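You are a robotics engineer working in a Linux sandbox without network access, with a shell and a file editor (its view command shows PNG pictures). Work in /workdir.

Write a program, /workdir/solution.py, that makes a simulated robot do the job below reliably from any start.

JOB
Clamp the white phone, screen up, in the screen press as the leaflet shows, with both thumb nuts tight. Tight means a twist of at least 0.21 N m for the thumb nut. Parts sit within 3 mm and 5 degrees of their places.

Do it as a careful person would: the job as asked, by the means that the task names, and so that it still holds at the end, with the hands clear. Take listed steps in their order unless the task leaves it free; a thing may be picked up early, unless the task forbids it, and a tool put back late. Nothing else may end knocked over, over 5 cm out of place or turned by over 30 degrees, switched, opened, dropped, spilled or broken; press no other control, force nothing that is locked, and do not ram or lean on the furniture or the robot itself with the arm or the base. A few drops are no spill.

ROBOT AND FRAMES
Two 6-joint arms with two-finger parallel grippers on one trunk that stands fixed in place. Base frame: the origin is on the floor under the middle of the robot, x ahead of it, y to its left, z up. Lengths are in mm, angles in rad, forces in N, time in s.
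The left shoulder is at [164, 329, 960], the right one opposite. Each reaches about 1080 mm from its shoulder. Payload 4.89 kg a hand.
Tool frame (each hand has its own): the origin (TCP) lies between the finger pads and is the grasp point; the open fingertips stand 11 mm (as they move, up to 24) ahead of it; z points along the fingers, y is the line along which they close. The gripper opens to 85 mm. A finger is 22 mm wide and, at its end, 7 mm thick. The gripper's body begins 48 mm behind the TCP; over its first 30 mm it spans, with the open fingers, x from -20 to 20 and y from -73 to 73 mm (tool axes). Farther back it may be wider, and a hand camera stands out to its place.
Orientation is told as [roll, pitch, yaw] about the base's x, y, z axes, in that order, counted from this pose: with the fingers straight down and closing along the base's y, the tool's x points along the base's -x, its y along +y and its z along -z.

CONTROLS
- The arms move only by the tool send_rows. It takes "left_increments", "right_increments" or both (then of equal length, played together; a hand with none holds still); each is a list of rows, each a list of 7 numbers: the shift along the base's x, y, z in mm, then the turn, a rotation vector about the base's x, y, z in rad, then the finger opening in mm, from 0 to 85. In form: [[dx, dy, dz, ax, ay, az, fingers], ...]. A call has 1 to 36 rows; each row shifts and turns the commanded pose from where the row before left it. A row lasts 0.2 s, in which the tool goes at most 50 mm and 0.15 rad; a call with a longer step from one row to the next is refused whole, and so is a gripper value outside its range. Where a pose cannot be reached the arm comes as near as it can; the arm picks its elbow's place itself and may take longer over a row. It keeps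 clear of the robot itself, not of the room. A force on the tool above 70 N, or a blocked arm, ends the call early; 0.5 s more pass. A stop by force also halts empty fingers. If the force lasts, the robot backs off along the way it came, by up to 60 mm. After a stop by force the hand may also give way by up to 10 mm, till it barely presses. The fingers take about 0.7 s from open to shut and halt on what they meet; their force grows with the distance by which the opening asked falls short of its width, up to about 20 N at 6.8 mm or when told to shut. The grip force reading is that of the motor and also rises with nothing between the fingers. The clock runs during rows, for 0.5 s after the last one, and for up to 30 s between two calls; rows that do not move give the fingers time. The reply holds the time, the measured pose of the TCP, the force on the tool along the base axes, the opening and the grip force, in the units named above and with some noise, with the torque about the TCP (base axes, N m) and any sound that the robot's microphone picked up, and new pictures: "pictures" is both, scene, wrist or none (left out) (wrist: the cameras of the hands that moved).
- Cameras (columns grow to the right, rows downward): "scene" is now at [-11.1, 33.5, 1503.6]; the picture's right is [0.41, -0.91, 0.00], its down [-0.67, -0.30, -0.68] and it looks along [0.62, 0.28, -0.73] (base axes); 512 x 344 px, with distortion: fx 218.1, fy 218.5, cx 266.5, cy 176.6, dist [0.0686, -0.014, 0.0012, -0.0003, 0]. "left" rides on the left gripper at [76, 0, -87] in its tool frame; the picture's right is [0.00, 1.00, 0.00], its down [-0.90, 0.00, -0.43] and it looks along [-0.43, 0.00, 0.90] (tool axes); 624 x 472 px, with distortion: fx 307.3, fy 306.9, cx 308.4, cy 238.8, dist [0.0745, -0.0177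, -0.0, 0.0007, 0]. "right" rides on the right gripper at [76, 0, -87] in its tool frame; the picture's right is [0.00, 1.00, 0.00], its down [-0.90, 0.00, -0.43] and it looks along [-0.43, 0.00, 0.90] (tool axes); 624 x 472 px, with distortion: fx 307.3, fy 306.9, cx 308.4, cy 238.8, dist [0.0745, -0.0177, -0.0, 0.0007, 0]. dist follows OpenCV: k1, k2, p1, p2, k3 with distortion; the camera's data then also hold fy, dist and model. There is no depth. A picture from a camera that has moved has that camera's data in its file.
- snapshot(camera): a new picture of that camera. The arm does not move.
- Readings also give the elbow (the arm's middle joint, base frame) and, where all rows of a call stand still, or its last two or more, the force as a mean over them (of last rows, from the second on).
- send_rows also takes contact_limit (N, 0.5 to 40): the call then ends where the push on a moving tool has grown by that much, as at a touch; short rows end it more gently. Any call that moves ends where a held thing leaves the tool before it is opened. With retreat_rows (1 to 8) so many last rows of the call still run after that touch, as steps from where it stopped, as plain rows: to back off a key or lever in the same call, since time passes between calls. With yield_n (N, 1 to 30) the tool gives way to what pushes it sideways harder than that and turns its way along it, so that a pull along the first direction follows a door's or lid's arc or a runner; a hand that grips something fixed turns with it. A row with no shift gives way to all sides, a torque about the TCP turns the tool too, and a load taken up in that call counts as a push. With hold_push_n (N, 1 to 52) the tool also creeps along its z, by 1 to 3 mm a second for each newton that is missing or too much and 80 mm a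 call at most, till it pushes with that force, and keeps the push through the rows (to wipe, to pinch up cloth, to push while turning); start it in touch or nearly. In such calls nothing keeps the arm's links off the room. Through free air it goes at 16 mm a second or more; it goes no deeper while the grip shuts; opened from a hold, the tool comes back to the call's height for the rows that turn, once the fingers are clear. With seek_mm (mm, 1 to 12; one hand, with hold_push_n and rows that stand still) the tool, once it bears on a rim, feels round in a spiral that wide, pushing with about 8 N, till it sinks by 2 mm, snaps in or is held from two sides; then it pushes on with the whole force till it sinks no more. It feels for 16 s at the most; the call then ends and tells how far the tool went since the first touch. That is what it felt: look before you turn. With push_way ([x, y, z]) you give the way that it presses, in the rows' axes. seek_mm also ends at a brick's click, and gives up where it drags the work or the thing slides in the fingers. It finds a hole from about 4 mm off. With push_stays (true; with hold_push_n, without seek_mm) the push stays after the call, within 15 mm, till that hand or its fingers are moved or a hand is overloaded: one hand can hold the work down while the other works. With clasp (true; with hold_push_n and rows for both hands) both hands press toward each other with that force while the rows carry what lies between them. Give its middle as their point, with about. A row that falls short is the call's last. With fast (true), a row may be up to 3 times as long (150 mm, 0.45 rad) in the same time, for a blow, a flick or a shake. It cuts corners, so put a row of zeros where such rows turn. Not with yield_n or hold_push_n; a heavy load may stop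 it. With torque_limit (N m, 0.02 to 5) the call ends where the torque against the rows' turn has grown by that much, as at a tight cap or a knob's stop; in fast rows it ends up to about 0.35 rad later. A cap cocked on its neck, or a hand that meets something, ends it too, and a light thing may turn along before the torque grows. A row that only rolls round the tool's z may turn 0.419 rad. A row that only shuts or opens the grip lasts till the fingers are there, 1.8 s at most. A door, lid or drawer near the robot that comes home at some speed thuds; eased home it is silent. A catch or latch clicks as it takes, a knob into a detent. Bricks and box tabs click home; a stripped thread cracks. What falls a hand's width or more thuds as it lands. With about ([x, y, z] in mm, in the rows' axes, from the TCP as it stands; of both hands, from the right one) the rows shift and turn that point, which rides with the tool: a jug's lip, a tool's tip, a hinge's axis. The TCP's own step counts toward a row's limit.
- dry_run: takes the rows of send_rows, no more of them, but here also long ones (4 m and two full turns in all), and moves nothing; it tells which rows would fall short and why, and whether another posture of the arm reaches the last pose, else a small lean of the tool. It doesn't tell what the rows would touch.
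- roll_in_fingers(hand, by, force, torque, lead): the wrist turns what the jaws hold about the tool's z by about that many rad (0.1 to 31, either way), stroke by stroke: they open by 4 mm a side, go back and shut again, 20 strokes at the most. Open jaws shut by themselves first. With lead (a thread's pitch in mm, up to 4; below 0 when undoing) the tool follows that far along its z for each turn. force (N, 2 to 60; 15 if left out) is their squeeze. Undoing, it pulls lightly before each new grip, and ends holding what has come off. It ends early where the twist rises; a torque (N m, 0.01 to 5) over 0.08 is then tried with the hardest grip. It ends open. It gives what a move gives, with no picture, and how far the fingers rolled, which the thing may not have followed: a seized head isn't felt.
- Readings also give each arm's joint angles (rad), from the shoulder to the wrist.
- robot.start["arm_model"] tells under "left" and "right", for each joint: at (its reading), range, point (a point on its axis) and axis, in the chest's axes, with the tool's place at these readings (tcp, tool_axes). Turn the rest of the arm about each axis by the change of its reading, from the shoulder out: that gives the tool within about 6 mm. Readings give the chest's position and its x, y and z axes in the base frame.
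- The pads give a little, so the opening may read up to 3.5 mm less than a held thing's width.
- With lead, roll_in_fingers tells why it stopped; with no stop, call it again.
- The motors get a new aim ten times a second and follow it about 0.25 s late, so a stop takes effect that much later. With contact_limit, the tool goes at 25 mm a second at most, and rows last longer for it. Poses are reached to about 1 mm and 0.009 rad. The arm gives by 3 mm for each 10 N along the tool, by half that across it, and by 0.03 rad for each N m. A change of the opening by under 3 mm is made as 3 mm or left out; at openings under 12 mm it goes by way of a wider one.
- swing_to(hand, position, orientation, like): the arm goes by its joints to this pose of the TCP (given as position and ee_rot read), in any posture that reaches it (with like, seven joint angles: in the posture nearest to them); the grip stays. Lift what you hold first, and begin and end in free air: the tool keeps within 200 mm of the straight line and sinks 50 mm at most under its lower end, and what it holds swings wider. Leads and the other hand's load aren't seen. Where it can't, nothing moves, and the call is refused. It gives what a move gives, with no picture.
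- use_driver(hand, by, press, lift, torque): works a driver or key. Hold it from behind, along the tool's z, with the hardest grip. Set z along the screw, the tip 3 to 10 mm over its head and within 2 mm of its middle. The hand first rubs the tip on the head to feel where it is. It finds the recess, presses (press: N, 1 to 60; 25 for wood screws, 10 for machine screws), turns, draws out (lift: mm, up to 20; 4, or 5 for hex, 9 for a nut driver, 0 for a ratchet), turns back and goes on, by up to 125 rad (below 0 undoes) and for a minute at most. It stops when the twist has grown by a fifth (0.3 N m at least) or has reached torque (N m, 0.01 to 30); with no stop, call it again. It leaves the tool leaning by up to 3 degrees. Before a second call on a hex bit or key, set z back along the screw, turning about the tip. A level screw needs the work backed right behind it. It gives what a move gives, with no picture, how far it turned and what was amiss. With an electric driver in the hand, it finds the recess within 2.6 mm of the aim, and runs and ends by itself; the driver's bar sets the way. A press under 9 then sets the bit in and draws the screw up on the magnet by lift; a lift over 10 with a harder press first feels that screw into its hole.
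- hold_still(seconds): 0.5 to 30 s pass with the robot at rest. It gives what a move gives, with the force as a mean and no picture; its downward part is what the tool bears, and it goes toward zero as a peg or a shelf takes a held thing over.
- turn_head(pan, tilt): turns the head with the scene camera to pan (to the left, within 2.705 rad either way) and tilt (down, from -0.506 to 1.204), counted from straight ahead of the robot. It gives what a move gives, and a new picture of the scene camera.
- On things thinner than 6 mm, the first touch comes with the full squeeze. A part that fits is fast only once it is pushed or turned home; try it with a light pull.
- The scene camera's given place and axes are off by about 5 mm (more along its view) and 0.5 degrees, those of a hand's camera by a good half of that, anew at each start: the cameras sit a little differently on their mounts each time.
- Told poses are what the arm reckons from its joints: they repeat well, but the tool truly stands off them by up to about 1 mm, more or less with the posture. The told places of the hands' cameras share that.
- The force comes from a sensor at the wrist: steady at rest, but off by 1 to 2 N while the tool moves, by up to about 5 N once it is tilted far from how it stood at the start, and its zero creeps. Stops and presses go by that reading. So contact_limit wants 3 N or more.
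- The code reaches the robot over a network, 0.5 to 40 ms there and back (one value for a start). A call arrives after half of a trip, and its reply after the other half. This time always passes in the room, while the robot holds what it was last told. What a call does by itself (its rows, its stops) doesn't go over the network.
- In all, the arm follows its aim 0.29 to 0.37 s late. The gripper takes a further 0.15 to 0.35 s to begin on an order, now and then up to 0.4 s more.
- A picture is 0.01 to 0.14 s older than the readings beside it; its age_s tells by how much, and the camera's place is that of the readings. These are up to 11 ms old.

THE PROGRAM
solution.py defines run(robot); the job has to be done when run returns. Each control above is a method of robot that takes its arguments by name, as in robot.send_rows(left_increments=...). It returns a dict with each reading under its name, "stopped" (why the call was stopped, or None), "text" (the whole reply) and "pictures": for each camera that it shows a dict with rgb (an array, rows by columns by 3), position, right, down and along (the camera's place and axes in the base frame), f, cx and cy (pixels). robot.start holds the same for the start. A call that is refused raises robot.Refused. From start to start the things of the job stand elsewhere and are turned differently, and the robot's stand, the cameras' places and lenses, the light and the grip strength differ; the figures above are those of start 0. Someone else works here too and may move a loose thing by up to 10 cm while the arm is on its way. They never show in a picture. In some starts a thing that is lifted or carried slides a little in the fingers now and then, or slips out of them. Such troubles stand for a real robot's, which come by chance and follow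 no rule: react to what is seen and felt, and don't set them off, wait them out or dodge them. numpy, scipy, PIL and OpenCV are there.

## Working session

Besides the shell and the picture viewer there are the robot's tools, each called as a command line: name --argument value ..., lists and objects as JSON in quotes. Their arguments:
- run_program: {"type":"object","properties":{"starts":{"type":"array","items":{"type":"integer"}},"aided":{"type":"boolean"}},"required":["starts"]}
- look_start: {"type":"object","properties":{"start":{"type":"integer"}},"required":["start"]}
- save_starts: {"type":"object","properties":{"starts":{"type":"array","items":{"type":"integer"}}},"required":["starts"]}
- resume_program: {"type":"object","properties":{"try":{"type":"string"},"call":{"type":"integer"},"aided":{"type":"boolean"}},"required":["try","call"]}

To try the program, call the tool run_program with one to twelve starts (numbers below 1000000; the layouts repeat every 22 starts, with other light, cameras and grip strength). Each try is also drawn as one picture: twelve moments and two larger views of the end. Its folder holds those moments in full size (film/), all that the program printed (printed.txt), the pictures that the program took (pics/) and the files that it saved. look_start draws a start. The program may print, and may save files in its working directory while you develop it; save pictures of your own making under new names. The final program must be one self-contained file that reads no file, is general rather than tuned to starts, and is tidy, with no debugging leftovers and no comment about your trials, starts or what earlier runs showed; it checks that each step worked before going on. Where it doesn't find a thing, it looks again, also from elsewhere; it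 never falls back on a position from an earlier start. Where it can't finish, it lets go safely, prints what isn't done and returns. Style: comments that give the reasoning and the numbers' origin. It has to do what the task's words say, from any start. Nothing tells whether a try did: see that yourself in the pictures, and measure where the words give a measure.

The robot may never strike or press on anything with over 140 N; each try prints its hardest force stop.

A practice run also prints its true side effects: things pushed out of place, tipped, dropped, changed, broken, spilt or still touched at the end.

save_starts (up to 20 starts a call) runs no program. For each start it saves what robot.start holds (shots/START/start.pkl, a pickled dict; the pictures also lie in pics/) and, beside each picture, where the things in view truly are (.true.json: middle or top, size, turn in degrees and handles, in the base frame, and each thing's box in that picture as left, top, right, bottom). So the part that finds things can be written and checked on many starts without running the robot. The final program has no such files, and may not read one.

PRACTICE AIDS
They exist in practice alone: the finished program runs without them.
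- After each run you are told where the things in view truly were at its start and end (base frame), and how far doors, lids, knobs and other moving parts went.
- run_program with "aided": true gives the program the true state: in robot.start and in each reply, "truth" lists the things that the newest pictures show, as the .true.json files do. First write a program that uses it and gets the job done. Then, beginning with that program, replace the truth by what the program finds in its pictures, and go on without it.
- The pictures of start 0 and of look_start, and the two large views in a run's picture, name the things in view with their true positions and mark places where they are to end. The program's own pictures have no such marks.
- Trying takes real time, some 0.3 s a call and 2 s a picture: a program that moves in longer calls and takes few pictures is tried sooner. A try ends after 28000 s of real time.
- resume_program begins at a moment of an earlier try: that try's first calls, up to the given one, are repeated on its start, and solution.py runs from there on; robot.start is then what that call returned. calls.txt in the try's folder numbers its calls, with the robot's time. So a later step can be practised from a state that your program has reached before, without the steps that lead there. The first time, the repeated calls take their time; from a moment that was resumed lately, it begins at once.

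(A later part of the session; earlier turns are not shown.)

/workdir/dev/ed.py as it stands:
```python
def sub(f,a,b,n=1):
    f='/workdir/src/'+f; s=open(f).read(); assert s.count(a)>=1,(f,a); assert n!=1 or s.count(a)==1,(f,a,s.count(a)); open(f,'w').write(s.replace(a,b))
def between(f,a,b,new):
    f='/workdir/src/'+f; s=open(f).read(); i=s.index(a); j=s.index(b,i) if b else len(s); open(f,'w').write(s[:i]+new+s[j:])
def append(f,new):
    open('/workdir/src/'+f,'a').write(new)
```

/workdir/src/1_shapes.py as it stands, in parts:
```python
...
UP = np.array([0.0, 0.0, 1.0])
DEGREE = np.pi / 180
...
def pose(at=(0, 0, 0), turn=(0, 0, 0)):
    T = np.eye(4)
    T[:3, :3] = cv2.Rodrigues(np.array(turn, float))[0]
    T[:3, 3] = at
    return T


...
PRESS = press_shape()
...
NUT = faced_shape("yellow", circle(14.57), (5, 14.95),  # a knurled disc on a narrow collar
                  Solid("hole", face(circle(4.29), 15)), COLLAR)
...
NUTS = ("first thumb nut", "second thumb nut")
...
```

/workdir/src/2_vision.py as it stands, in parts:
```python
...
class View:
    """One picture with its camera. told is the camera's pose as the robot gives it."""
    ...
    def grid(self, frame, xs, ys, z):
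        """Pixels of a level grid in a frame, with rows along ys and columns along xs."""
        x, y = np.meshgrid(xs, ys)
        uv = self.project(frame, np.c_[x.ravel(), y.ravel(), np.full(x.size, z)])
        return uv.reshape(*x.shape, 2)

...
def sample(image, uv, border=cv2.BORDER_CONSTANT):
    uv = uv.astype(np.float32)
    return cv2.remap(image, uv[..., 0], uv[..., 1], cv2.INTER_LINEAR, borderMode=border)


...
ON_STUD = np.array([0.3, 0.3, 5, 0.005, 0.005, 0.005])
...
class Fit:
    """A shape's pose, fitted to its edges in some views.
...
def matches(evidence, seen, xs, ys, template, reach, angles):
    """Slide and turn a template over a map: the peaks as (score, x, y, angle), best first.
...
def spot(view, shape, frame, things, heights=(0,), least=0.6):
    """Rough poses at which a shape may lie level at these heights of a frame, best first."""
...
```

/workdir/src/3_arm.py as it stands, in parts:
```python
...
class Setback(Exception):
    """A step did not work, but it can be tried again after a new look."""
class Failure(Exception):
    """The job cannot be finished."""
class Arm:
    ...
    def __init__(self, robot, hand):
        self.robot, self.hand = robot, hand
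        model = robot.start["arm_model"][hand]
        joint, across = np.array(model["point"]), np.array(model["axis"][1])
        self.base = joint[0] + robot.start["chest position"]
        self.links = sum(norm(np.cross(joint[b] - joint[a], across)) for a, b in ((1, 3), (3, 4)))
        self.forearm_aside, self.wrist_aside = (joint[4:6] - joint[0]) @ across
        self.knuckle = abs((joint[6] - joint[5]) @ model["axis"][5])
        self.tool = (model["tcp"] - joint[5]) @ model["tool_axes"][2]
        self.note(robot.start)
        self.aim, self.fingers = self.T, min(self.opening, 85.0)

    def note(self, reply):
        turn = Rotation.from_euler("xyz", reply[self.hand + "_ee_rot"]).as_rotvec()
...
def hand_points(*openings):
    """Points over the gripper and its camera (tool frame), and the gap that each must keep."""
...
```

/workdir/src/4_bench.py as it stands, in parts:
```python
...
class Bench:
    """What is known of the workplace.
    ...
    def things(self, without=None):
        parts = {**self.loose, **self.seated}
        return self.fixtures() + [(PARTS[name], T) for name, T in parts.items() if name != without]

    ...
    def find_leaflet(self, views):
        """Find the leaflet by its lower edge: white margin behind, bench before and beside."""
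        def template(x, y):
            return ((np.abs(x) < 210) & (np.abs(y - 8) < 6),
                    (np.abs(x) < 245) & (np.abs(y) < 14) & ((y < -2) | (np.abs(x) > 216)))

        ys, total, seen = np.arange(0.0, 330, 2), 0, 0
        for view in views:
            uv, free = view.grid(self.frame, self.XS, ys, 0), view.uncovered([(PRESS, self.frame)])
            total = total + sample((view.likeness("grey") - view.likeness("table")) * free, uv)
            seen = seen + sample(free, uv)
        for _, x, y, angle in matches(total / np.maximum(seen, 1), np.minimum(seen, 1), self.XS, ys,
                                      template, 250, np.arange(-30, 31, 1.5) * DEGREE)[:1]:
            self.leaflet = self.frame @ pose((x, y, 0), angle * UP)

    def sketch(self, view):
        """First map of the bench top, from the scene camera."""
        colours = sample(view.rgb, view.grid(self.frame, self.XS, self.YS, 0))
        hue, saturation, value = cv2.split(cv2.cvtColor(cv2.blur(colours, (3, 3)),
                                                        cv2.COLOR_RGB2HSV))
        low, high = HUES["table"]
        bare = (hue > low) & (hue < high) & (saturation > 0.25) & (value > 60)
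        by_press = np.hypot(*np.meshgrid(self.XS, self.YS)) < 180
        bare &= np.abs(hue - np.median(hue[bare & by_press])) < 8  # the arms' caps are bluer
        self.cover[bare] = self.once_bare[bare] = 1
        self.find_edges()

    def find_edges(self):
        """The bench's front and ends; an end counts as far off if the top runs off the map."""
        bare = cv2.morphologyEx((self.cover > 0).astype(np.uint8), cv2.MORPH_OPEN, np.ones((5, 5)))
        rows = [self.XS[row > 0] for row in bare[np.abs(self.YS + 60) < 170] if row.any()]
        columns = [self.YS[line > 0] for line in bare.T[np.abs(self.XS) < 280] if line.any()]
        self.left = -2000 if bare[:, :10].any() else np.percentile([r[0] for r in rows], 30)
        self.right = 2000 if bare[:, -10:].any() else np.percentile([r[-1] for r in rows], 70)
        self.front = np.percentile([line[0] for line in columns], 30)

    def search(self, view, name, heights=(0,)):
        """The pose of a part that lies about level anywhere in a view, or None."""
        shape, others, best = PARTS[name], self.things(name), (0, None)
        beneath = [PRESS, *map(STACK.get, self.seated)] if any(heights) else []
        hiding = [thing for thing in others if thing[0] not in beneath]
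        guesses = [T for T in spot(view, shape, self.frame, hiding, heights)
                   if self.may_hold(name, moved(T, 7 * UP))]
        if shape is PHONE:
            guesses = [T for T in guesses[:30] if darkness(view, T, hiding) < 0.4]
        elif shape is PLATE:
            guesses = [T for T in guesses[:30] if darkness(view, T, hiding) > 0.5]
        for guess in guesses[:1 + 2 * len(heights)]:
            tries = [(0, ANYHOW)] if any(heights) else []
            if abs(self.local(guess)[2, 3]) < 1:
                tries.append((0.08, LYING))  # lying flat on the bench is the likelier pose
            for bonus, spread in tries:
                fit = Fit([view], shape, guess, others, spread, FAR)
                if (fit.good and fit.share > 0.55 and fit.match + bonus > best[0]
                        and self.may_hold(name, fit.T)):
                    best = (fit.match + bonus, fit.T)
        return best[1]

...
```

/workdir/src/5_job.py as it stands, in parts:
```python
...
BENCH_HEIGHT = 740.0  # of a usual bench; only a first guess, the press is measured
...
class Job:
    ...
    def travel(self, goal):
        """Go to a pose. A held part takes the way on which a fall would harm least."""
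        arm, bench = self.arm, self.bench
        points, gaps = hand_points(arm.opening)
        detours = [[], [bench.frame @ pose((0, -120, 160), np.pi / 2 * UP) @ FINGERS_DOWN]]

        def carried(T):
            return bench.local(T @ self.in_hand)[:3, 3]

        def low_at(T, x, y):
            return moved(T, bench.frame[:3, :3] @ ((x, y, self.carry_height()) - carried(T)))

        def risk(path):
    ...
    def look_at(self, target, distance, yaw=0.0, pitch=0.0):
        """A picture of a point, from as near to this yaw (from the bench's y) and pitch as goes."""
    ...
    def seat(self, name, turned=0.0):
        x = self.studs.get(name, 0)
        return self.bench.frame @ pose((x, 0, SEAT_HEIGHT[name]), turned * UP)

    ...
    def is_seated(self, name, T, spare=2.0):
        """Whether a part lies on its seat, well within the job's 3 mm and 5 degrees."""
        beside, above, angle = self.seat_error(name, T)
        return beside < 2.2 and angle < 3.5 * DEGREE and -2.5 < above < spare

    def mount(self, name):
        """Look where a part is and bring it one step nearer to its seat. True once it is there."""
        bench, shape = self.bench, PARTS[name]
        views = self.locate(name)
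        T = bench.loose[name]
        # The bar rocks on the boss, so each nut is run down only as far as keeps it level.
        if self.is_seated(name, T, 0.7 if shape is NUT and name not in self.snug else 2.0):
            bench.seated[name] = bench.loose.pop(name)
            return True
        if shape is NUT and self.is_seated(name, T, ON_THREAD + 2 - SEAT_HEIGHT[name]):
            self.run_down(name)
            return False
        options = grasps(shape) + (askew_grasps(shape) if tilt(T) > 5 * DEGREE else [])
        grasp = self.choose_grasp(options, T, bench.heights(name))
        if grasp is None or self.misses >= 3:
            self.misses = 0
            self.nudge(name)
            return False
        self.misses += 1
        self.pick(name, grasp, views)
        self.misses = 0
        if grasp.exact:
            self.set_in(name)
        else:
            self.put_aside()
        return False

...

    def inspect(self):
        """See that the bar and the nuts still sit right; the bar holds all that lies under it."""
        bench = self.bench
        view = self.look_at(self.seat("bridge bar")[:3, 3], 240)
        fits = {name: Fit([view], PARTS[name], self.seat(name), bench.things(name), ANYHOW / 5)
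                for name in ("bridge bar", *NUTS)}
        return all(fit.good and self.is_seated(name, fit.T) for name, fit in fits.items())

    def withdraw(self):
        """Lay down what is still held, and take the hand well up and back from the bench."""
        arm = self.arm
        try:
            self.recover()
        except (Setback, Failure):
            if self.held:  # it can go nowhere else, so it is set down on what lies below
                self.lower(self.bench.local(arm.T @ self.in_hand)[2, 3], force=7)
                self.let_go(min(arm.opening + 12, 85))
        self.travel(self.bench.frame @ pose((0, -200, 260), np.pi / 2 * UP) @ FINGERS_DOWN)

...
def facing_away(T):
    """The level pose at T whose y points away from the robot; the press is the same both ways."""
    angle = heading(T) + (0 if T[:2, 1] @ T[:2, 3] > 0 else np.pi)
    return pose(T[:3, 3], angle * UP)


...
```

```bash
cd /workdir; cat dev/t22.py; echo ------; cat dev/t23.py; echo -----; cat dev/t24.py; echo ----; cat dev/lib.py; cat dev/ed.py; cat dev/x_drop.py
```

```text
exec(open('/workdir/dev/lib.py').read())
import os
ims=[]
for s in (sys.argv[1:] or sorted(os.listdir('/workdir/shots'),key=int)):
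    st=pickle.load(open(f'/workdir/shots/{s}/start.pkl','rb')); v=View(st['pictures']['scene'])
    f=spot(v,PRESS,pose(BENCH_HEIGHT*UP),[],least=0.35)
    if not f: print(s,'none'); continue
    b=Bench(facing_away(f[0])); b.sketch(v); b.find_leaflet([v])
    odd=not(b.left==-2000 and 352<b.right<380 and -280<b.front<-260) or b.leaflet is None
    if odd or sys.argv[1:]:
        print(s,S(b.frame),b.left,b.right,b.front,b.leaflet is not None and S(b.local(b.leaflet)))
        c=sample(v.rgb,v.grid(b.frame,b.XS,b.YS,0)).astype(np.uint8)[::-1,:,::-1]
        ims+=[c,cv2.cvtColor((b.cover[::-1]>0).astype(np.uint8)*255,cv2.COLOR_GRAY2BGR)]
if ims: save(ims[:8],2)
------
exec(open('/workdir/dev/lib.py').read())
import os
rows=[]
for s in sorted(os.listdir('/workdir/shots'),key=int):
    st=pickle.load(open(f'/workdir/shots/{s}/start.pkl','rb')); v=View(st['pictures']['scene'])
    f=spot(v,PRESS,pose(BENCH_HEIGHT*UP),[],least=0.35)
    if not f: print(s,'none'); continue
    b=Bench(facing_away(f[0])); b.sketch(v); b.find_leaflet([v]); bare=b.cover>0
    c=sample(v.rgb,v.grid(b.frame,b.XS,b.YS,0)); hsv=cv2.cvtColor(c,cv2.COLOR_RGB2HSV)
    rows.append((int(s)%22,int(s),bare[:,:50].mean()*100,bare[:,-50:].mean()*100,b.right,b.front,*np.median(hsv[bare],0),*b.frame[:2,3],np.degrees(heading(b.frame)),*(b.local(b.leaflet)[:2,3] if b.leaflet is not None else (0,0))))
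r=np.array(sorted(rows)); print(len(r)); print(r.min(0)); print(r.max(0)); print(r[np.isin(r[:,0],(0,15))].round(0))
for k in range(22): q=r[r[:,0]==k]; print(k,np.ptp(q[:,9:],axis=0).round(),end=';')
-----
exec(open('/workdir/dev/lib.py').read())
ims=[]
for s in sys.argv[1:]:
    st=pickle.load(open(f'/workdir/shots/{s}/start.pkl','rb')); im=st['pictures']['scene']['rgb'][:,:,::-1].copy(); cv2.putText(im,s,(5,20),0,0.6,(0,255,255),2); ims.append(im)
    print(s,st['left_position'],st['right_position'],st['head pan, tilt'])
save(ims,3)
----
import pickle,time,json,glob,sys,re
exec(''.join(open(f).read() for f in sorted(glob.glob('/workdir/src/[1-5]_*.py'))))
np.set_printoptions(precision=2,suppress=True,linewidth=200)
def S(T): return f'{T[:3,3]} {np.degrees(Rotation.from_matrix(T[:3,:3]).as_euler("xyz"))}'
def P(p,e): return pose(p,Rotation.from_euler('xyz',np.radians(e)).as_rotvec())
def nums(s): return [np.array(x.split(),float) for x in re.findall(r'\[([-0-9. e]+)\]',s)]
_st=pickle.load(open('/workdir/shots/0/start.pkl','rb'))
MOUNT=inv(P(_st['left_position'],np.degrees(_st['left_ee_rot']))@FINGERS_DOWN)@View(_st['pictures']['left']).told
class Run:
    def __init__(s,d):
        s.name=d; s.d=d='/workdir/runs/'+d; s.log=open(d+'/log.txt').read().split('\n')
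        s.hand=[l for l in s.log if 'find_press' in l][0].split()[3]
        v=nums([l for l in s.log if 'measure_press press' in l][0]); s.frame=P(v[0],v[1]); s.cam=P(v[-2],v[-1]); s.leaflet=s.frame@P(v[2],v[3])
        s.snaps=[int(l.split()[0]) for l in open(d+'/calls.txt') if l.strip().endswith('snapshot')]
        fs=sorted(glob.glob(f'{d}/pics/*_{s.hand}.png'),key=lambda f:int(f.split('/')[-1].split('_')[0]))[1:]
        s.files=dict(zip(s.snaps,fs)); s.states={}
        try: s.states=pickle.load(open(d+'/states.pkl','rb'))
        except FileNotFoundError:
            st=pickle.load(open(f'/workdir/shots/{d.split("start")[-1]}/start.pkl','rb')); h=s.hand
            s.mount=inv(P(st[h+'_position'],np.degrees(st[h+'_ee_rot']))@FINGERS_DOWN)@View(st['pictures'][h]).told
        else: last=s.states[max(s.states)]; s.frame,s.cam=last['frame'],last['cam']
    def view(s,n,opening=85):
        f=s.files[n]; p=json.load(open(f[:-3]+'json')); p['rgb']=cv2.imread(f)[:,:,::-1]
        v=View(p); v.T=v.told@s.cam; v.n=n
        if s.states: v.st=s.states[n]; v.tool,v.opening=v.st['tool'],v.st['opening']
        else: v.tool,v.opening=v.told@inv(s.mount),opening
        v.hand=[(hand_shape(v.opening),v.tool)]; return v
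def draw(v,things=(),edges=(),z=2,crop=None):
    im=cv2.resize(v.rgb[:,:,::-1].astype(np.uint8),None,fx=z,fy=z,interpolation=cv2.INTER_CUBIC)
    def dot(p,c): cv2.circle(im,tuple(int(round(a)) for a in (np.array(p)+.5)*z-.5),1 if z>1.5 else 0,c,-1)
    for sh,T in things:
        for so in sh.solids:
            r=outline(v,so,T,step=5)
            if r and (so.traced or sh is PRESS): [dot(p,(255,255,255)) for p in r[1]]
    for e in edges:
        if e.count: [dot(p,(0,255,0) if w>0.2 else (0,0,255)) for p,w in zip(e.found,e.weight)]
    if crop: im=im[int(crop[1]*z):int(crop[3]*z),int(crop[0]*z):int(crop[2]*z)].copy()
    cv2.putText(im,str(v.n),(5,20),0,0.6,(0,255,255),2); return im
def save(ims,cols=3):
    ims=list(ims)
    while len(ims)%cols: ims.append(ims[0]*0)
    cv2.imwrite('/workdir/view/a.png',np.vstack([np.hstack(ims[i:i+cols]) for i in range(0,len(ims),cols)]))
def sub(f,a,b,n=1):
    f='/workdir/src/'+f; s=open(f).read(); assert s.count(a)>=1,(f,a); assert n!=1 or s.count(a)==1,(f,a,s.count(a)); open(f,'w').write(s.replace(a,b))
def between(f,a,b,new):
    f='/workdir/src/'+f; s=open(f).read(); i=s.index(a); j=s.index(b,i) if b else len(s); open(f,'w').write(s[:i]+new+s[j:])
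def append(f,new):
    open('/workdir/src/'+f,'a').write(new)

# ---- DEV: deliberate drops near the press, to practise recovery
_D = dict(armed=None, count={}, rng=None, job=None)
_set_in = Job.set_in; _follow = Arm.follow
DROPS = {n: 1 for n in STACK}; DROPS.update({n: 1 for n in NUTS})
def _si(j, name):
    if _D['rng'] is None: _D['rng'] = np.random.default_rng(int(abs(j.bench.frame[:3, 3].sum()) * 1000))
    if _D['count'].get(name, 0) < DROPS[name]:
        _D['count'][name] = _D['count'].get(name, 0) + 1; _D['armed'] = name; _D['job'] = j
    return _set_in(j, name)
def _fo(arm, poses, **k):
    if not _D['armed'] or len(poses) < 4: return _follow(arm, poses, **k)
    j = _D['job']; name = _D['armed']; _D['armed'] = None
    dense = []
    for i, (a, b) in enumerate(zip(poses, poses[1:])):
        n = int(norm((b - a)[:3, 3]) / 4) + 1
        dense += [(i, moved(a, (b - a)[:3, 3] * s / n, turn_between(a, b) * s / n)) for s in range(1, n + 1)]
    def near(T):
        p = np.abs(apply(j.bench.local(T @ j.in_hand), PARTS[name].underside())); return ((p[:, 0] < 112) & (p[:, 1] < 46)).any()
    zone = [d for d in dense if near(d[1])]
    i, T = zone[int(_D['rng'].random() * len(zone) * 0.85)]
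    LOG('DROP', name, _s(j.bench.local(T @ j.in_hand)))
    _follow(arm, poses[:i + 1] + [T], rest=0)
    arm.set_fingers(PARTS[name].width + 5); arm.set_fingers(0)
    raise Setback('practice drop')
Job.set_in = _si; Arm.follow = _fo
_is = Job.is_seated
Job.is_seated = lambda j, n, T, spare=2.0: _is(j, n, T, 9.2 if n in NUTS else spare)
Job.tighten = lambda j: True
Job.inspect = lambda j: True
```

```bash
cd /workdir; mkdir -p old/v19; cp src/* old/v19/; python3 dev/t22.py 26 27 147 138
```

```text
26 [ 857.01 -223.1   740.  ] [  0.     0.   -91.77] -2000 2000 -266.0 [ 46. 168.   0.] [0. 0. 3.]Traceback (most recent call last):
  File "/workdir/dev/t22.py", line 5, in <module>
    st=pickle.load(open(f'/workdir/shots/{s}/start.pkl','rb')); v=View(st['pictures']['scene'])
                   ~~~~^^^^^^^^^^^^^^^^^^^^^^^^^^^^^^^^^^^^^^
FileNotFoundError: [Errno 2] No such file or directory: '/workdir/shots/27/start.pkl'
```

View /workdir/view/a.png

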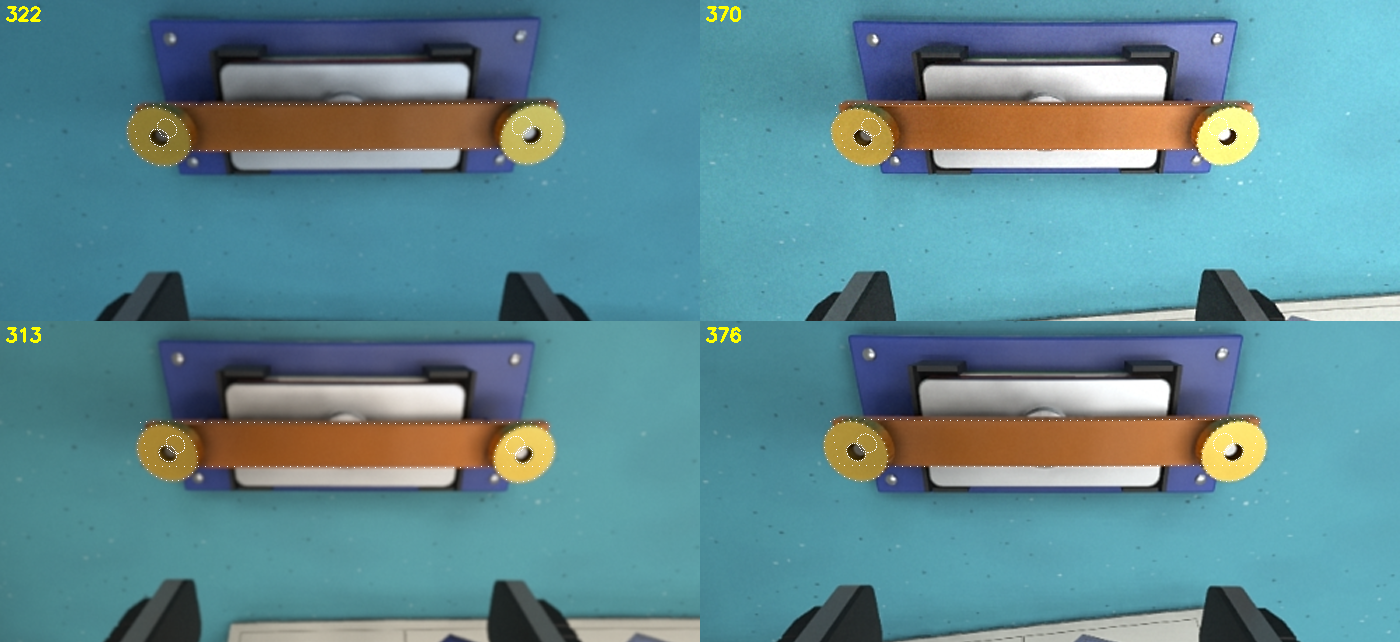

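```bash
cd /workdir; ls shots | sort -n | tr '\n' ' '; python3 dev/t22.py 26 123 147 138
```

```text
0 1 2 3 4 5 6 7 8 9 10 11 12 13 14 15 16 17 18 19 20 21 26 100 101 102 103 104 105 106 107 108 109 110 111 112 113 114 115 116 117 118 119 120 121 122 123 124 125 126 127 128 129 130 131 132 133 134 135 136 137 138 139 140 141 142 143 147 154 169 176 191 198 213 220 235 242 257 264 279 286 301 26 [ 857.01 -223.1   740.  ] [  0.     0.   -91.77] -2000 2000 -266.0 [ 46. 168.   0.] [0. 0. 3.]
123 [ 862.66 -213.14  740.  ] [  0.     0.   -89.72] -2000 364.0 -268.0 [576.   2.   0.] [0. 0. 0.]
147 [737.79 512.97 740.  ] [  0.     0.   -46.63] -324.0 376.0 -278.0 [-30. 152.   0.] [ 0.  0. -3.]
138 [ 867.94 -219.52  740.  ] [  0.     0.   -89.72] -2000 2000 -270.0 [112. 150.   0.] [0.  0.  7.5]
```

View /workdir/view/a.png

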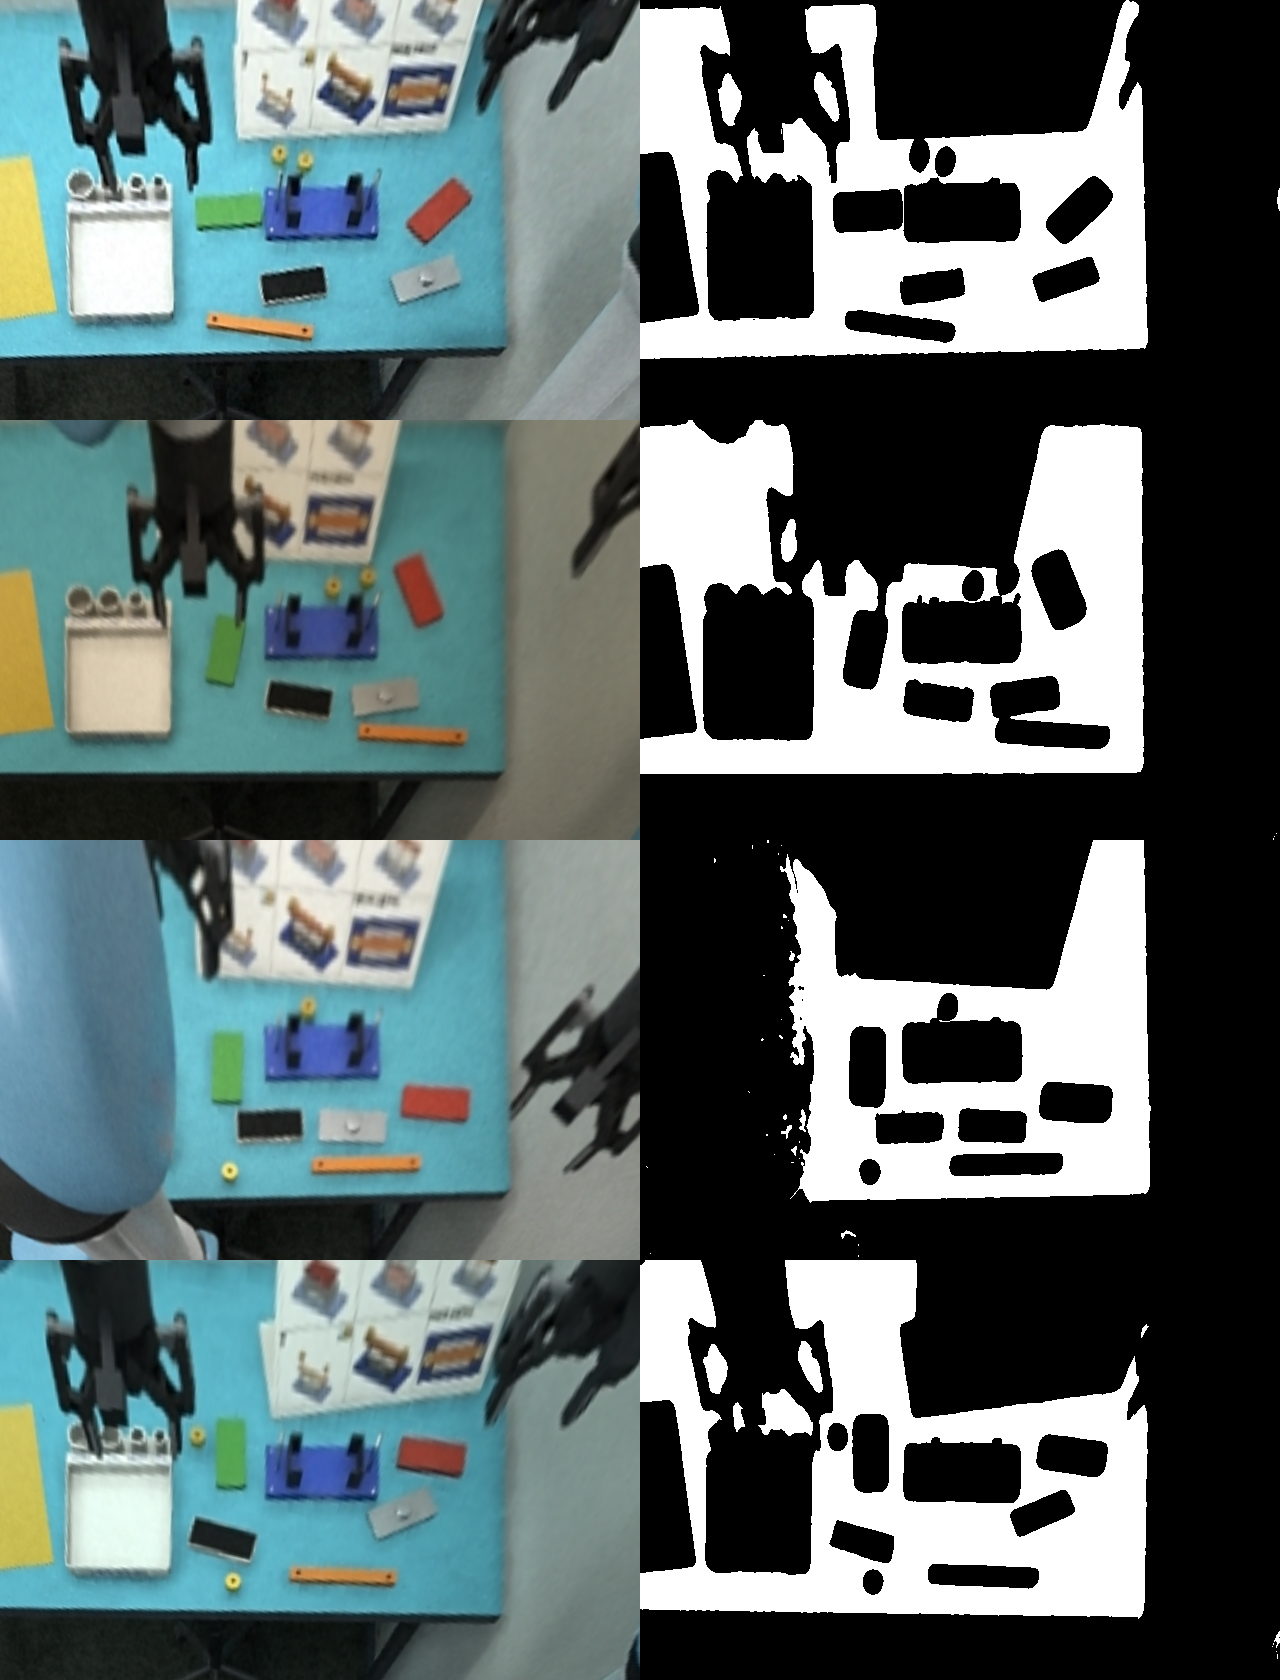

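```bash
cd /workdir; ls runs | tr '\n' ' '; echo; for d in runs/0{12,13,14,15,16,17,18,19,20}_*; do [ -f $d/log.txt ] && echo -n "$(basename $d) " && grep -o 'edges [-0-9. ]*' $d/log.txt | cut -c7- | awk '{printf "(%d %d %d) ", $1,$2,$3}' && echo; done
cat > dev/t26.py <<'E'
exec(open('/workdir/dev/lib.py').read())
import os
rows=[]
for s in sorted(os.listdir('/workdir/shots'),key=int):
    st=pickle.load(open(f'/workdir/shots/{s}/start.pkl','rb')); v=View(st['pictures']['scene'])
    f=spot(v,PRESS,pose(BENCH_HEIGHT*UP),[],least=0.35)
    b=Bench(facing_away(f[0])); b.sketch(v); bare=b.cover>0
    c=sample(v.rgb,v.grid(b.frame,b.XS,b.YS,0)); hsv=cv2.cvtColor(cv2.blur(c,(3,3)),cv2.COLOR_RGB2HSV)
    w=hsv[np.ix_((b.YS>-250)&(b.YS<-50),(b.XS>390)&(b.XS<450))].reshape(-1,3)
    rows.append((int(s),*np.median(hsv[bare],0),*np.median(w,0)))
r=np.array(rows); k=r[(r[:,4]>150)&(r[:,4]<220)]; print(k[np.argsort(-k[:,5])][:12]); print(r[np.argsort(r[:,2])][:5])
E
python3 dev/t26.py
```

```text
002_start1 004_start10 005_start10 006_start10 007_start10 008_start10 009_start10 010_start10 011_start10 012_start10 013_start10 014_start10 015_start10 016_start0 016_start1 016_start11 016_start14 016_start4 016_start7 017_start12 017_start13 017_start15 017_start17 017_start18 017_start2 017_start21 017_start3 017_start5 017_start6 017_start8 017_start9 018_start0 018_start1 018_start10 018_start11 018_start14 018_start16 018_start17 018_start19 018_start20 018_start21 018_start4 018_start7 019_start0 019_start20 020_start22 020_start23 020_start24 020_start25 020_start26 020_start27 020_start28 020_start29 020_start39 020_start41 020_start42 020_start43 
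012_start10 
013_start10 
014_start10 
015_start10 
016_start0 (-2000 372 -272) (-2000 372 -272) (-2000 368 -270) (-2000 368 -270) (-2000 368 -270) 
016_start1 (-2000 372 -270) (-2000 372 -270) (-2000 370 -270) (-2000 370 -270) (-2000 370 -270) 
016_start11 (-2000 382 -276) (-2000 382 -276) (-2000 368 -270) 
016_start14 (-2000 368 -272) (-2000 368 -272) (-2000 368 -270) 
016_start4 (-2000 366 -268) (-2000 366 -268) (-2000 370 -270) (-2000 370 -270) (-2000 370 -270) 
016_start7 (-2000 366 -272) (-2000 366 -272) (-2000 368 -270) (-2000 368 -270) 
017_start12 (-2000 372 -272) (-2000 372 -272) (-2000 368 -272) 
017_start13 (-2000 376 -278) (-2000 376 -278) (-2000 368 -270) 
017_start15 (-2000 356 -260) (-2000 356 -260) (-2000 368 -270) 
017_start17 (-2000 376 -272) (-2000 376 -272) (-2000 370 -270) 
017_start18 (-2000 366 -268) (-2000 366 -268) (-2000 368 -270) (-2000 368 -270) 
017_start2 (-2000 362 -262) (-2000 362 -262) (-2000 368 -270) 
017_start21 (-2000 370 -266) (-2000 370 -266) (-2000 370 -270) 
017_start3 (-2000 364 -268) (-2000 364 -268) (-2000 368 -270) 
017_start5 (-2000 366 -272) (-2000 366 -272) (-2000 368 -270) 
017_start6 (-2000 366 -268) (-2000 366 -268) (-2000 368 -270) (-2000 368 -270) 
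017_start8 (-2000 374 -270) (-2000 374 -270) (-2000 369 -270) 
017_start9 (-2000 370 -272) (-2000 370 -272) (-2000 370 -270) 
018_start0 (-2000 374 -272) (-2000 374 -272) (-2000 368 -270) 
018_start1 (-2000 370 -270) (-2000 370 -270) (-2000 370 -270) 
018_start10 (-2000 368 -268) (-2000 368 -268) (-2000 368 -270) (-2000 368 -270) 
018_start11 (-2000 382 -276) (-2000 382 -276) (-2000 368 -270) 
018_start14 (-2000 368 -268) (-2000 368 -268) (-2000 368 -270) 
018_start16 (-2000 370 -270) (-2000 370 -270) (-2000 370 -270) 
018_start17 (-2000 376 -272) (-2000 376 -272) (-2000 370 -270) (-2000 368 -270) (-2000 368 -270) (-2000 368 -270) (-2000 368 -270) 
018_start19 (-2000 370 -270) (-2000 370 -270) (-2000 368 -270) (-2000 370 -270) (-2000 368 -270) (-2000 368 -270) (-2000 368 -270) 
018_start20 (-2000 360 -262) (-2000 360 -262) (-2000 368 -270) 
018_start21 (-2000 370 -266) (-2000 370 -266) (-2000 370 -270) 
018_start4 (-2000 368 -266) (-2000 368 -266) (-2000 370 -270) 
018_start7 (-2000 368 -268) (-2000 368 -268) (-2000 366 -270) 
020_start22 (-2000 370 -272) (-2000 370 -272) (-2000 370 -270) 
020_start23 (-2000 372 -270) (-2000 372 -270) (-2000 370 -270) 
020_start24 (-2000 364 -268) (-2000 364 -268) (-2000 368 -270) (-2000 368 -270) 
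020_start25 (-2000 364 -266) (-2000 364 -266) (-2000 370 -270) 
020_start26 (-2000 2000 -266) (-2000 2000 -266) (-2000 2000 -270) 
020_start27 (-2000 366 -266) (-2000 366 -266) (-2000 368 -270) 
020_start28 (-2000 372 -272) (-2000 372 -272) (-2000 368 -270) (-2000 368 -270) 
020_start29 (-2000 366 -266) (-2000 366 -266) (-2000 370 -270) 
020_start39 (-2000 364 -268) (-2000 364 -268) (-2000 368 -270) 
020_start41 (-2000 368 -272) (-2000 368 -272) (-2000 368 -270) 
020_start42 (-2000 360 -266) (-2000 360 -266) (-2000 368 -268) 
020_start43 (-2000 364 -270) (-2000 364 -270) (-2000 370 -270) (-2000 370 -270) 
[[138.   189.75   0.54 182.92 168.73   0.14 149.4 ]
 [132.   192.77   0.52 178.04 188.77   0.1  148.94]
 [ 26.   190.48   0.5  200.25 166.52   0.08 162.38]
 [ 19.   191.43   0.5  160.67 188.13   0.08  23.99]
 [ 11.   193.45   0.53 134.14 186.61   0.07  96.54]
 [  0.   188.88   0.48 153.66 155.61   0.05  29.88]
 [104.   192.83   0.5  165.33 177.46   0.04 124.68]
 [135.   190.6    0.49 166.15 159.81   0.04 143.94]]
[[176.   182.36   0.38 204.29  45.71   0.11 178.48]
 [118.   178.54   0.38 204.32  63.26   0.11 166.97]
 [  2.   183.21   0.38 156.99  35.26   0.14 138.74]
 [  8.   184.52   0.38 185.64  42.81   0.11  28.63]
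 [  3.   177.71   0.39 166.97  52.52   0.15 138.58]]
```

```bash
cd /workdir; grep -h '!!' runs/0{16,17,18,19,20}_*/log.txt | cut -c13- | sed 's/[0-9.]\+/N/g' | sort | uniq -c | sort -rn | head -50; python3 - <<'E'
import pickle
c,_=pickle.load(open('/workdir/runs/020_start26/calls.pkl','rb'))
seen=set()
for n,k,o in c:
    if o.get('stopped') and o['stopped'][:30] not in seen: seen.add(o['stopped'][:30]); print(n,o['stopped'])
E
```

```text
     64 !! travel practice drop
     53 !! pick there is no room to take the green pad
     45 !! nudge there is no room to take or to push the pressure plate
     28 !! run_down the arm fell short
     24 !! pick the first thumb nut is not where it was
     17 !! follow stopped in row N (right hand): the arm was blocked (forearm on something outside); the commanded pose is now the measure
     13 !! pick the fingers did not get the pressure plate
     12 !! travel stopped in row N (right hand): the held thing left the tool; the commanded pose is now the measured one
     10 !! set_in the arm fell short
     10 !! recover the arm fell short
     10 !! nudge there is no room to take or to push the second thumb nut
      9 !! set_in the bridge bar does not go in
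      8 !! pick stopped in row N (right hand): the held thing left the tool; the commanded pose is now the measured one
      8 !! measure_held the red pad is not seen clearly in the fingers
      6 !! follow stopped in row N (right hand): the held thing left the tool; the commanded pose is now the measured one
      6 !! follow stopped in row N (right hand): the arm was blocked; the commanded pose is now the measured one
      5 !! travel the arm fell short
      5 !! pick the second thumb nut is not where it was
      5 !! pick the phone is not where it was
      5 !! line_up the bridge bar has slid far in the fingers
      4 !! recover stopped in row N (right hand): the held thing left the tool; the commanded pose is now the measured one
      4 !! pick the bridge bar is not where it was
      3 !! set_in the first thumb nut does not go in
      3 !! pick the green pad is not where it was
      3 !! nudge the arm fell short
      3 !! locate the first thumb nut is not to be found
      3 !! line_up the arm fell short
      2 !! travel stopped in row N (left hand): the held thing left the tool; the commanded pose is now the measured one
      2 !! put_aside there is no room to lay the red pad down
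      1 !! set_in the second thumb nut does not go in
      1 !! set_in the green pad cannot be set in as it is held
      1 !! pick the red pad is not where it was
      1 !! pick the pressure plate is not where it was
      1 !! pick the arm fell short
      1 !! pick stopped in row N (left hand): the held thing left the tool; the commanded pose is now the measured one
      1 !! follow the arm fell short
      1 !! follow stopped in row N (right hand): the arm was blocked (forearm on something outside); the commanded pose is now the measur
send_rows stopped in row 15 (right hand): the arm was blocked (forearm on something outside); the commanded pose is now the measured one
send_rows stopped in row 5 (right hand): the arm was blocked (forearm on something outside); the commanded pose is now the measured one
send_rows stopped in row 7 (right hand): the arm was blocked (forearm on something outside); the commanded pose is now the measured one
send_rows stopped in row 6 (right hand): the arm was blocked; the commanded pose is now the measured one
send_rows stopped in row 8 (right hand): the arm was blocked (forearm on something outside); the commanded pose is now the measured onegrep: runs/019_*/log.txt: No such file or directory
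```

```bash
cd /workdir; cat > /tmp/e1.py <<'E'
exec(open('/workdir/dev/ed.py').read())
between('4_bench.py','    def find_edges(self):','    def search(','''    def find_edges(self):
        """The bench's front and ends; an end counts as far off if the top runs off the map.

        The top is the largest bare patch: smaller ones may be the arms' blue caps.
        """
        bare = cv2.morphologyEx((self.cover > 0).astype(np.uint8), cv2.MORPH_OPEN, np.ones((5, 5)))
        _, patches, sizes, _ = cv2.connectedComponentsWithStats(bare)
        top = patches == 1 + sizes[1:, cv2.CC_STAT_AREA].argmax()
        rows = [self.XS[row] for row in top[self.YS < 110] if row.any()]
        columns = [self.YS[column] for column in top.T[np.abs(self.XS) < 280] if column.any()]
        self.left = -2000 if top[:, 0].sum() > 12 else np.percentile([r[0] for r in rows], 10)
        self.right = 2000 if top[:, -1].sum() > 12 else np.percentile([r[-1] for r in rows], 90)
        self.front = np.percentile([column[0] for column in columns], 30)

''')
between('4_bench.py','        for _, x, y, angle in matches(total','    def sketch(','''        peaks = matches(total / np.maximum(seen, 1), np.minimum(seen, 1), self.XS, ys, template,
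                        250, np.arange(-30, 31, 1.5) * DEGREE)
        for _, x, y, angle in peaks:
            if abs(x) < 300 and y > PRESS.width / 2:  # it stands behind the press
                self.leaflet = self.frame @ pose((x, y, 0), angle * UP)
                return

''')
sub('3_arm.py','''        self.aim, self.fingers = self.T, min(self.opening, 85.0)
''','''        self.aim, self.fingers = self.T, min(self.opening, 85.0)
        self.times_blocked = 0
''')
sub('3_arm.py','''                    return False
                raise Setback(reply["stopped"])
''','''                    return False
                self.times_blocked += "blocked" in reply["stopped"]
                if self.times_blocked > 2:
                    raise Failure("the arm keeps meeting something")
                raise Setback(reply["stopped"])
''')
sub('5_job.py','''        points, gaps = hand_points(arm.opening)
        detours''','''        arm.aim = arm.T  # or else the rounding of all earlier rows would add up
        points, gaps = hand_points(arm.opening)
        detours''')
between('5_job.py','    def inspect(self):','    def withdraw(','''    def inspect(self):
        """See that the nuts still sit at their height; they hold all that lies under them."""
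        bench = self.bench
        view = self.look_at(self.seat("bridge bar")[:3, 3], 240)
        fits = {name: Fit([view], NUT, self.seat(name), bench.things(name), ON_STUD)
                for name in NUTS}
        return all(fit.good and self.is_seated(name, fit.T) for name, fit in fits.items())

''')
E
python3 /tmp/e1.py; python3 dev/t22.py; python3 dev/t23.py; cat dev/t25.py
```

```text
0 [749.94 497.67 740.  ] [  0.     0.   -46.63] -306.0 374.0 -272.0 [-68. 198.   0.] [ 0.   0.  -1.5]
11 [ 930.96 -269.49  740.  ] [  0.     0.   -91.77] -2000 384.0 -276.0 [102. 142.   0.] [0. 0. 6.]
15 [708.01 481.76 740.  ] [  0.     0.   -46.63] -234.0 360.0 -260.0 [-14. 136.   0.] [ 0.  0. -3.]
125 [722.13 504.41 740.  ] [  0.     0.   -46.63] -302.0 372.0 -270.0 [-32. 146.   0.] [ 0.  0. -3.]
132 [742.04 497.14 740.  ] [  0.     0.   -44.58] -2000 382.0 -276.0 [-66. 204.   0.] [ 0.  0. -3.]
147 [737.79 512.97 740.  ] [  0.     0.   -46.63] -334.0 378.0 -278.0 [-30. 152.   0.] [ 0.  0. -3.]
154 [731.24 495.89 740.  ] [  0.     0.   -46.63] -296.0 372.0 -272.0 [-72. 192.   0.] [ 0.   0.  -1.5]
169 [737.76 499.84 740.  ] [  0.     0.   -44.58] -304.0 374.0 -270.0 [  0. 144.   0.] [ 0.  0. -3.]
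176 [725.54 501.77 740.  ] [  0.     0.   -46.63] -318.0 370.0 -270.0 [-74. 190.   0.] [ 0.   0.  -1.5]
191 [718.27 498.06 740.  ] [  0.     0.   -46.63] -266.0 370.0 -268.0 [-18. 144.   0.] [ 0.  0. -3.]
198 [718.16 503.76 740.  ] [  0.     0.   -44.58] -296.0 372.0 -268.0 [-68. 196.   0.] [ 0.  0. -3.]
213 [724.19 493.5  740.  ] [  0.     0.   -44.58] -290.0 368.0 -264.0 [-24. 146.   0.] [ 0.   0.  -4.5]
220 [725.19 491.91 740.  ] [  0.     0.   -46.63] -306.0 370.0 -270.0 [-74. 190.   0.] [ 0.   0.  -1.5]
235 [727.49 496.98 740.  ] [  0.     0.   -44.58] -292.0 372.0 -270.0 [ -6. 148.   0.] [ 0.   0.  -4.5]
242 [713.32 500.83 740.  ] [  0.     0.   -44.58] -332.0 366.0 -266.0 [-68. 190.   0.] [ 0.  0. -3.]
257 [725.21 496.54 740.  ] [  0.     0.   -44.58] -302.0 362.0 -268.0 [-28. 144.   0.] [ 0.   0.  -4.5]
264 [744.58 506.65 740.  ] [  0.     0.   -44.58] -414.0 374.0 -272.0 [-72. 198.   0.] [ 0.  0. -3.]
286 [732.56 501.44 740.  ] [  0.     0.   -46.63] -302.0 378.0 -274.0 [-72. 194.   0.] [ 0.   0.  -1.5]
301 [725.17 485.28 740.  ] [  0.     0.   -44.58] -262.0 372.0 -266.0 [-24. 146.   0.] [ 0.   0.  -4.5]
82
[   0.      0.      0.      0.    360.   -278.    171.96    0.38  121.94  708.01 -324.7   -91.77 -110.     74.  ]
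[  21.    301.     52.22    0.86  384.   -260.    193.45    0.54  207.75  930.96  512.97  -44.58  114.    208.  ]
[[   0.    0.   10.    0.  374. -272.  189.    0.  154.  750.  498.  -47.  -68.  198.]
 [   0.  110.   20.    0.  370. -270.  185.    0.  189.  726.  492.  -45.  -68.  196.]
 [   0.  132.   24.    0.  382. -276.  193.    1.  178.  742.  497.  -45.  -66.  204.]
 [   0.  154.    9.    0.  372. -272.  183.    0.  145.  731.  496.  -47.  -72.  192.]
 [   0.  176.    0.    0.  370. -270.  182.    0.  204.  726.  502.  -47.  -74.  190.]
 [   0.  198.    9.    0.  372. -268.  187.    0.  161.  718.  504.  -45.  -68.  196.]
 [   0.  220.    9.    0.  370. -270.  187.    0.  148.  725.  492.  -47.  -74.  190.]
 [   0.  242.    0.    0.  366. -266.  186.    0.  158.  713.  501.  -45.  -68.  190.]
 [   0.  264.    6.    0.  374. -272.  181.    0.  150.  745.  507.  -45.  -72.  198.]
 [   0.  286.   28.    0.  378. -274.  186.    0.  164.  733.  501.  -47.  -72.  194.]
 [  15.   15.   18.    0.  360. -260.  179.    0.  141.  708.  482.  -47.  -14.  136.]
 [  15.  103.   20.    0.  374. -270.  184.    0.  142.  740.  498.  -45.  -26.  148.]
 [  15.  125.    9.    0.  372. -270.  180.    0.  143.  722.  504.  -47.  -32.  146.]
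 [  15.  147.    0.    0.  378. -278.  189.    0.  179.  738.  513.  -47.  -30.  152.]
 [  15.  169.    2.    0.  374. -270.  183.    0.  180.  738.  500.  -45.    0.  144.]
 [  15.  191.    8.    0.  370. -268.  187.    0.  150.  718.  498.  -47.  -18.  144.]
 [  15.  213.    9.    0.  368. -264.  183.    0.  131.  724.  494.  -45.  -24.  146.]
 [  15.  235.    9.    0.  372. -270.  186.    0.  145.  727.  497.  -45.   -6.  148.]
 [  15.  257.    0.    0.  362. -268.  184.    0.  143.  725.  497.  -45.  -28.  144.]
 [  15.  279.   38.    0.  372. -272.  190.    0.  176.  725.  494.  -45.  -24.  144.]
 [  15.  301.    0.    0.  372. -266.  183.    0.  137.  725.  485.  -45.  -24.  146.]]
0 [37. 15.  2.  8. 14.];1 [17.  8.  2.  8.  6.];2 [24. 10.  0.  6.  6.];3 [5. 8. 2. 8. 6.];4 [ 6. 24.  2.  6.  6.];5 [ 8.  2.  2. 32.  4.];6 [ 8. 14.  0.  4.  6.];7 [26. 15.  2. 18.  2.];8 [26. 25.  0.  6.  6.];9 [17.  5.  2. 12. 10.];10 [16. 12.  2.  4.  6.];11 [29.  9.  2.  0. 14.];12 [ 8.  8.  4. 12.  6.];13 [16. 19.  4.  6.  4.];14 [15.  1.  2. 20.  6.];15 [32. 31.  2. 32. 16.];16 [13. 24.  0.  6.  4.];17 [27. 17.  2.  6.  6.];18 [ 8. 11.  2. 14.  4.];19 [15. 21.  2.  4.  4.];20 [42. 17.  0.  6. 12.];21 [ 13.  19.   0. 100.  10.];import sys; A=sys.argv[1:]; sys.argv=['x']
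exec(open('/workdir/dev/t16.py').read())
ims=[]
for run in A:
    r=Run(run); n=r.snaps[-1]; j=Job(None); b=j.bench=Bench(r.frame); st=r.states[n]; b.leaflet=st['leaflet']; b.seated=st['seated']; v=r.view(n); o=[]; th=[]
    for name in ("bridge bar",*NUTS):
        f=Fit([v],PARTS[name],j.seat(name),b.things(name),ANYHOW/5); o.append(f'{f.share:.2f} {f.match:.2f} {np.array(j.seat_error(name,f.T))*(1,1,57.3)}'); th.append((PARTS[name],f.T))
    print(run,*o); ims.append(draw(v,th,z=1.4,crop=(60,100,560,330)))
save(ims[:4],2)
```

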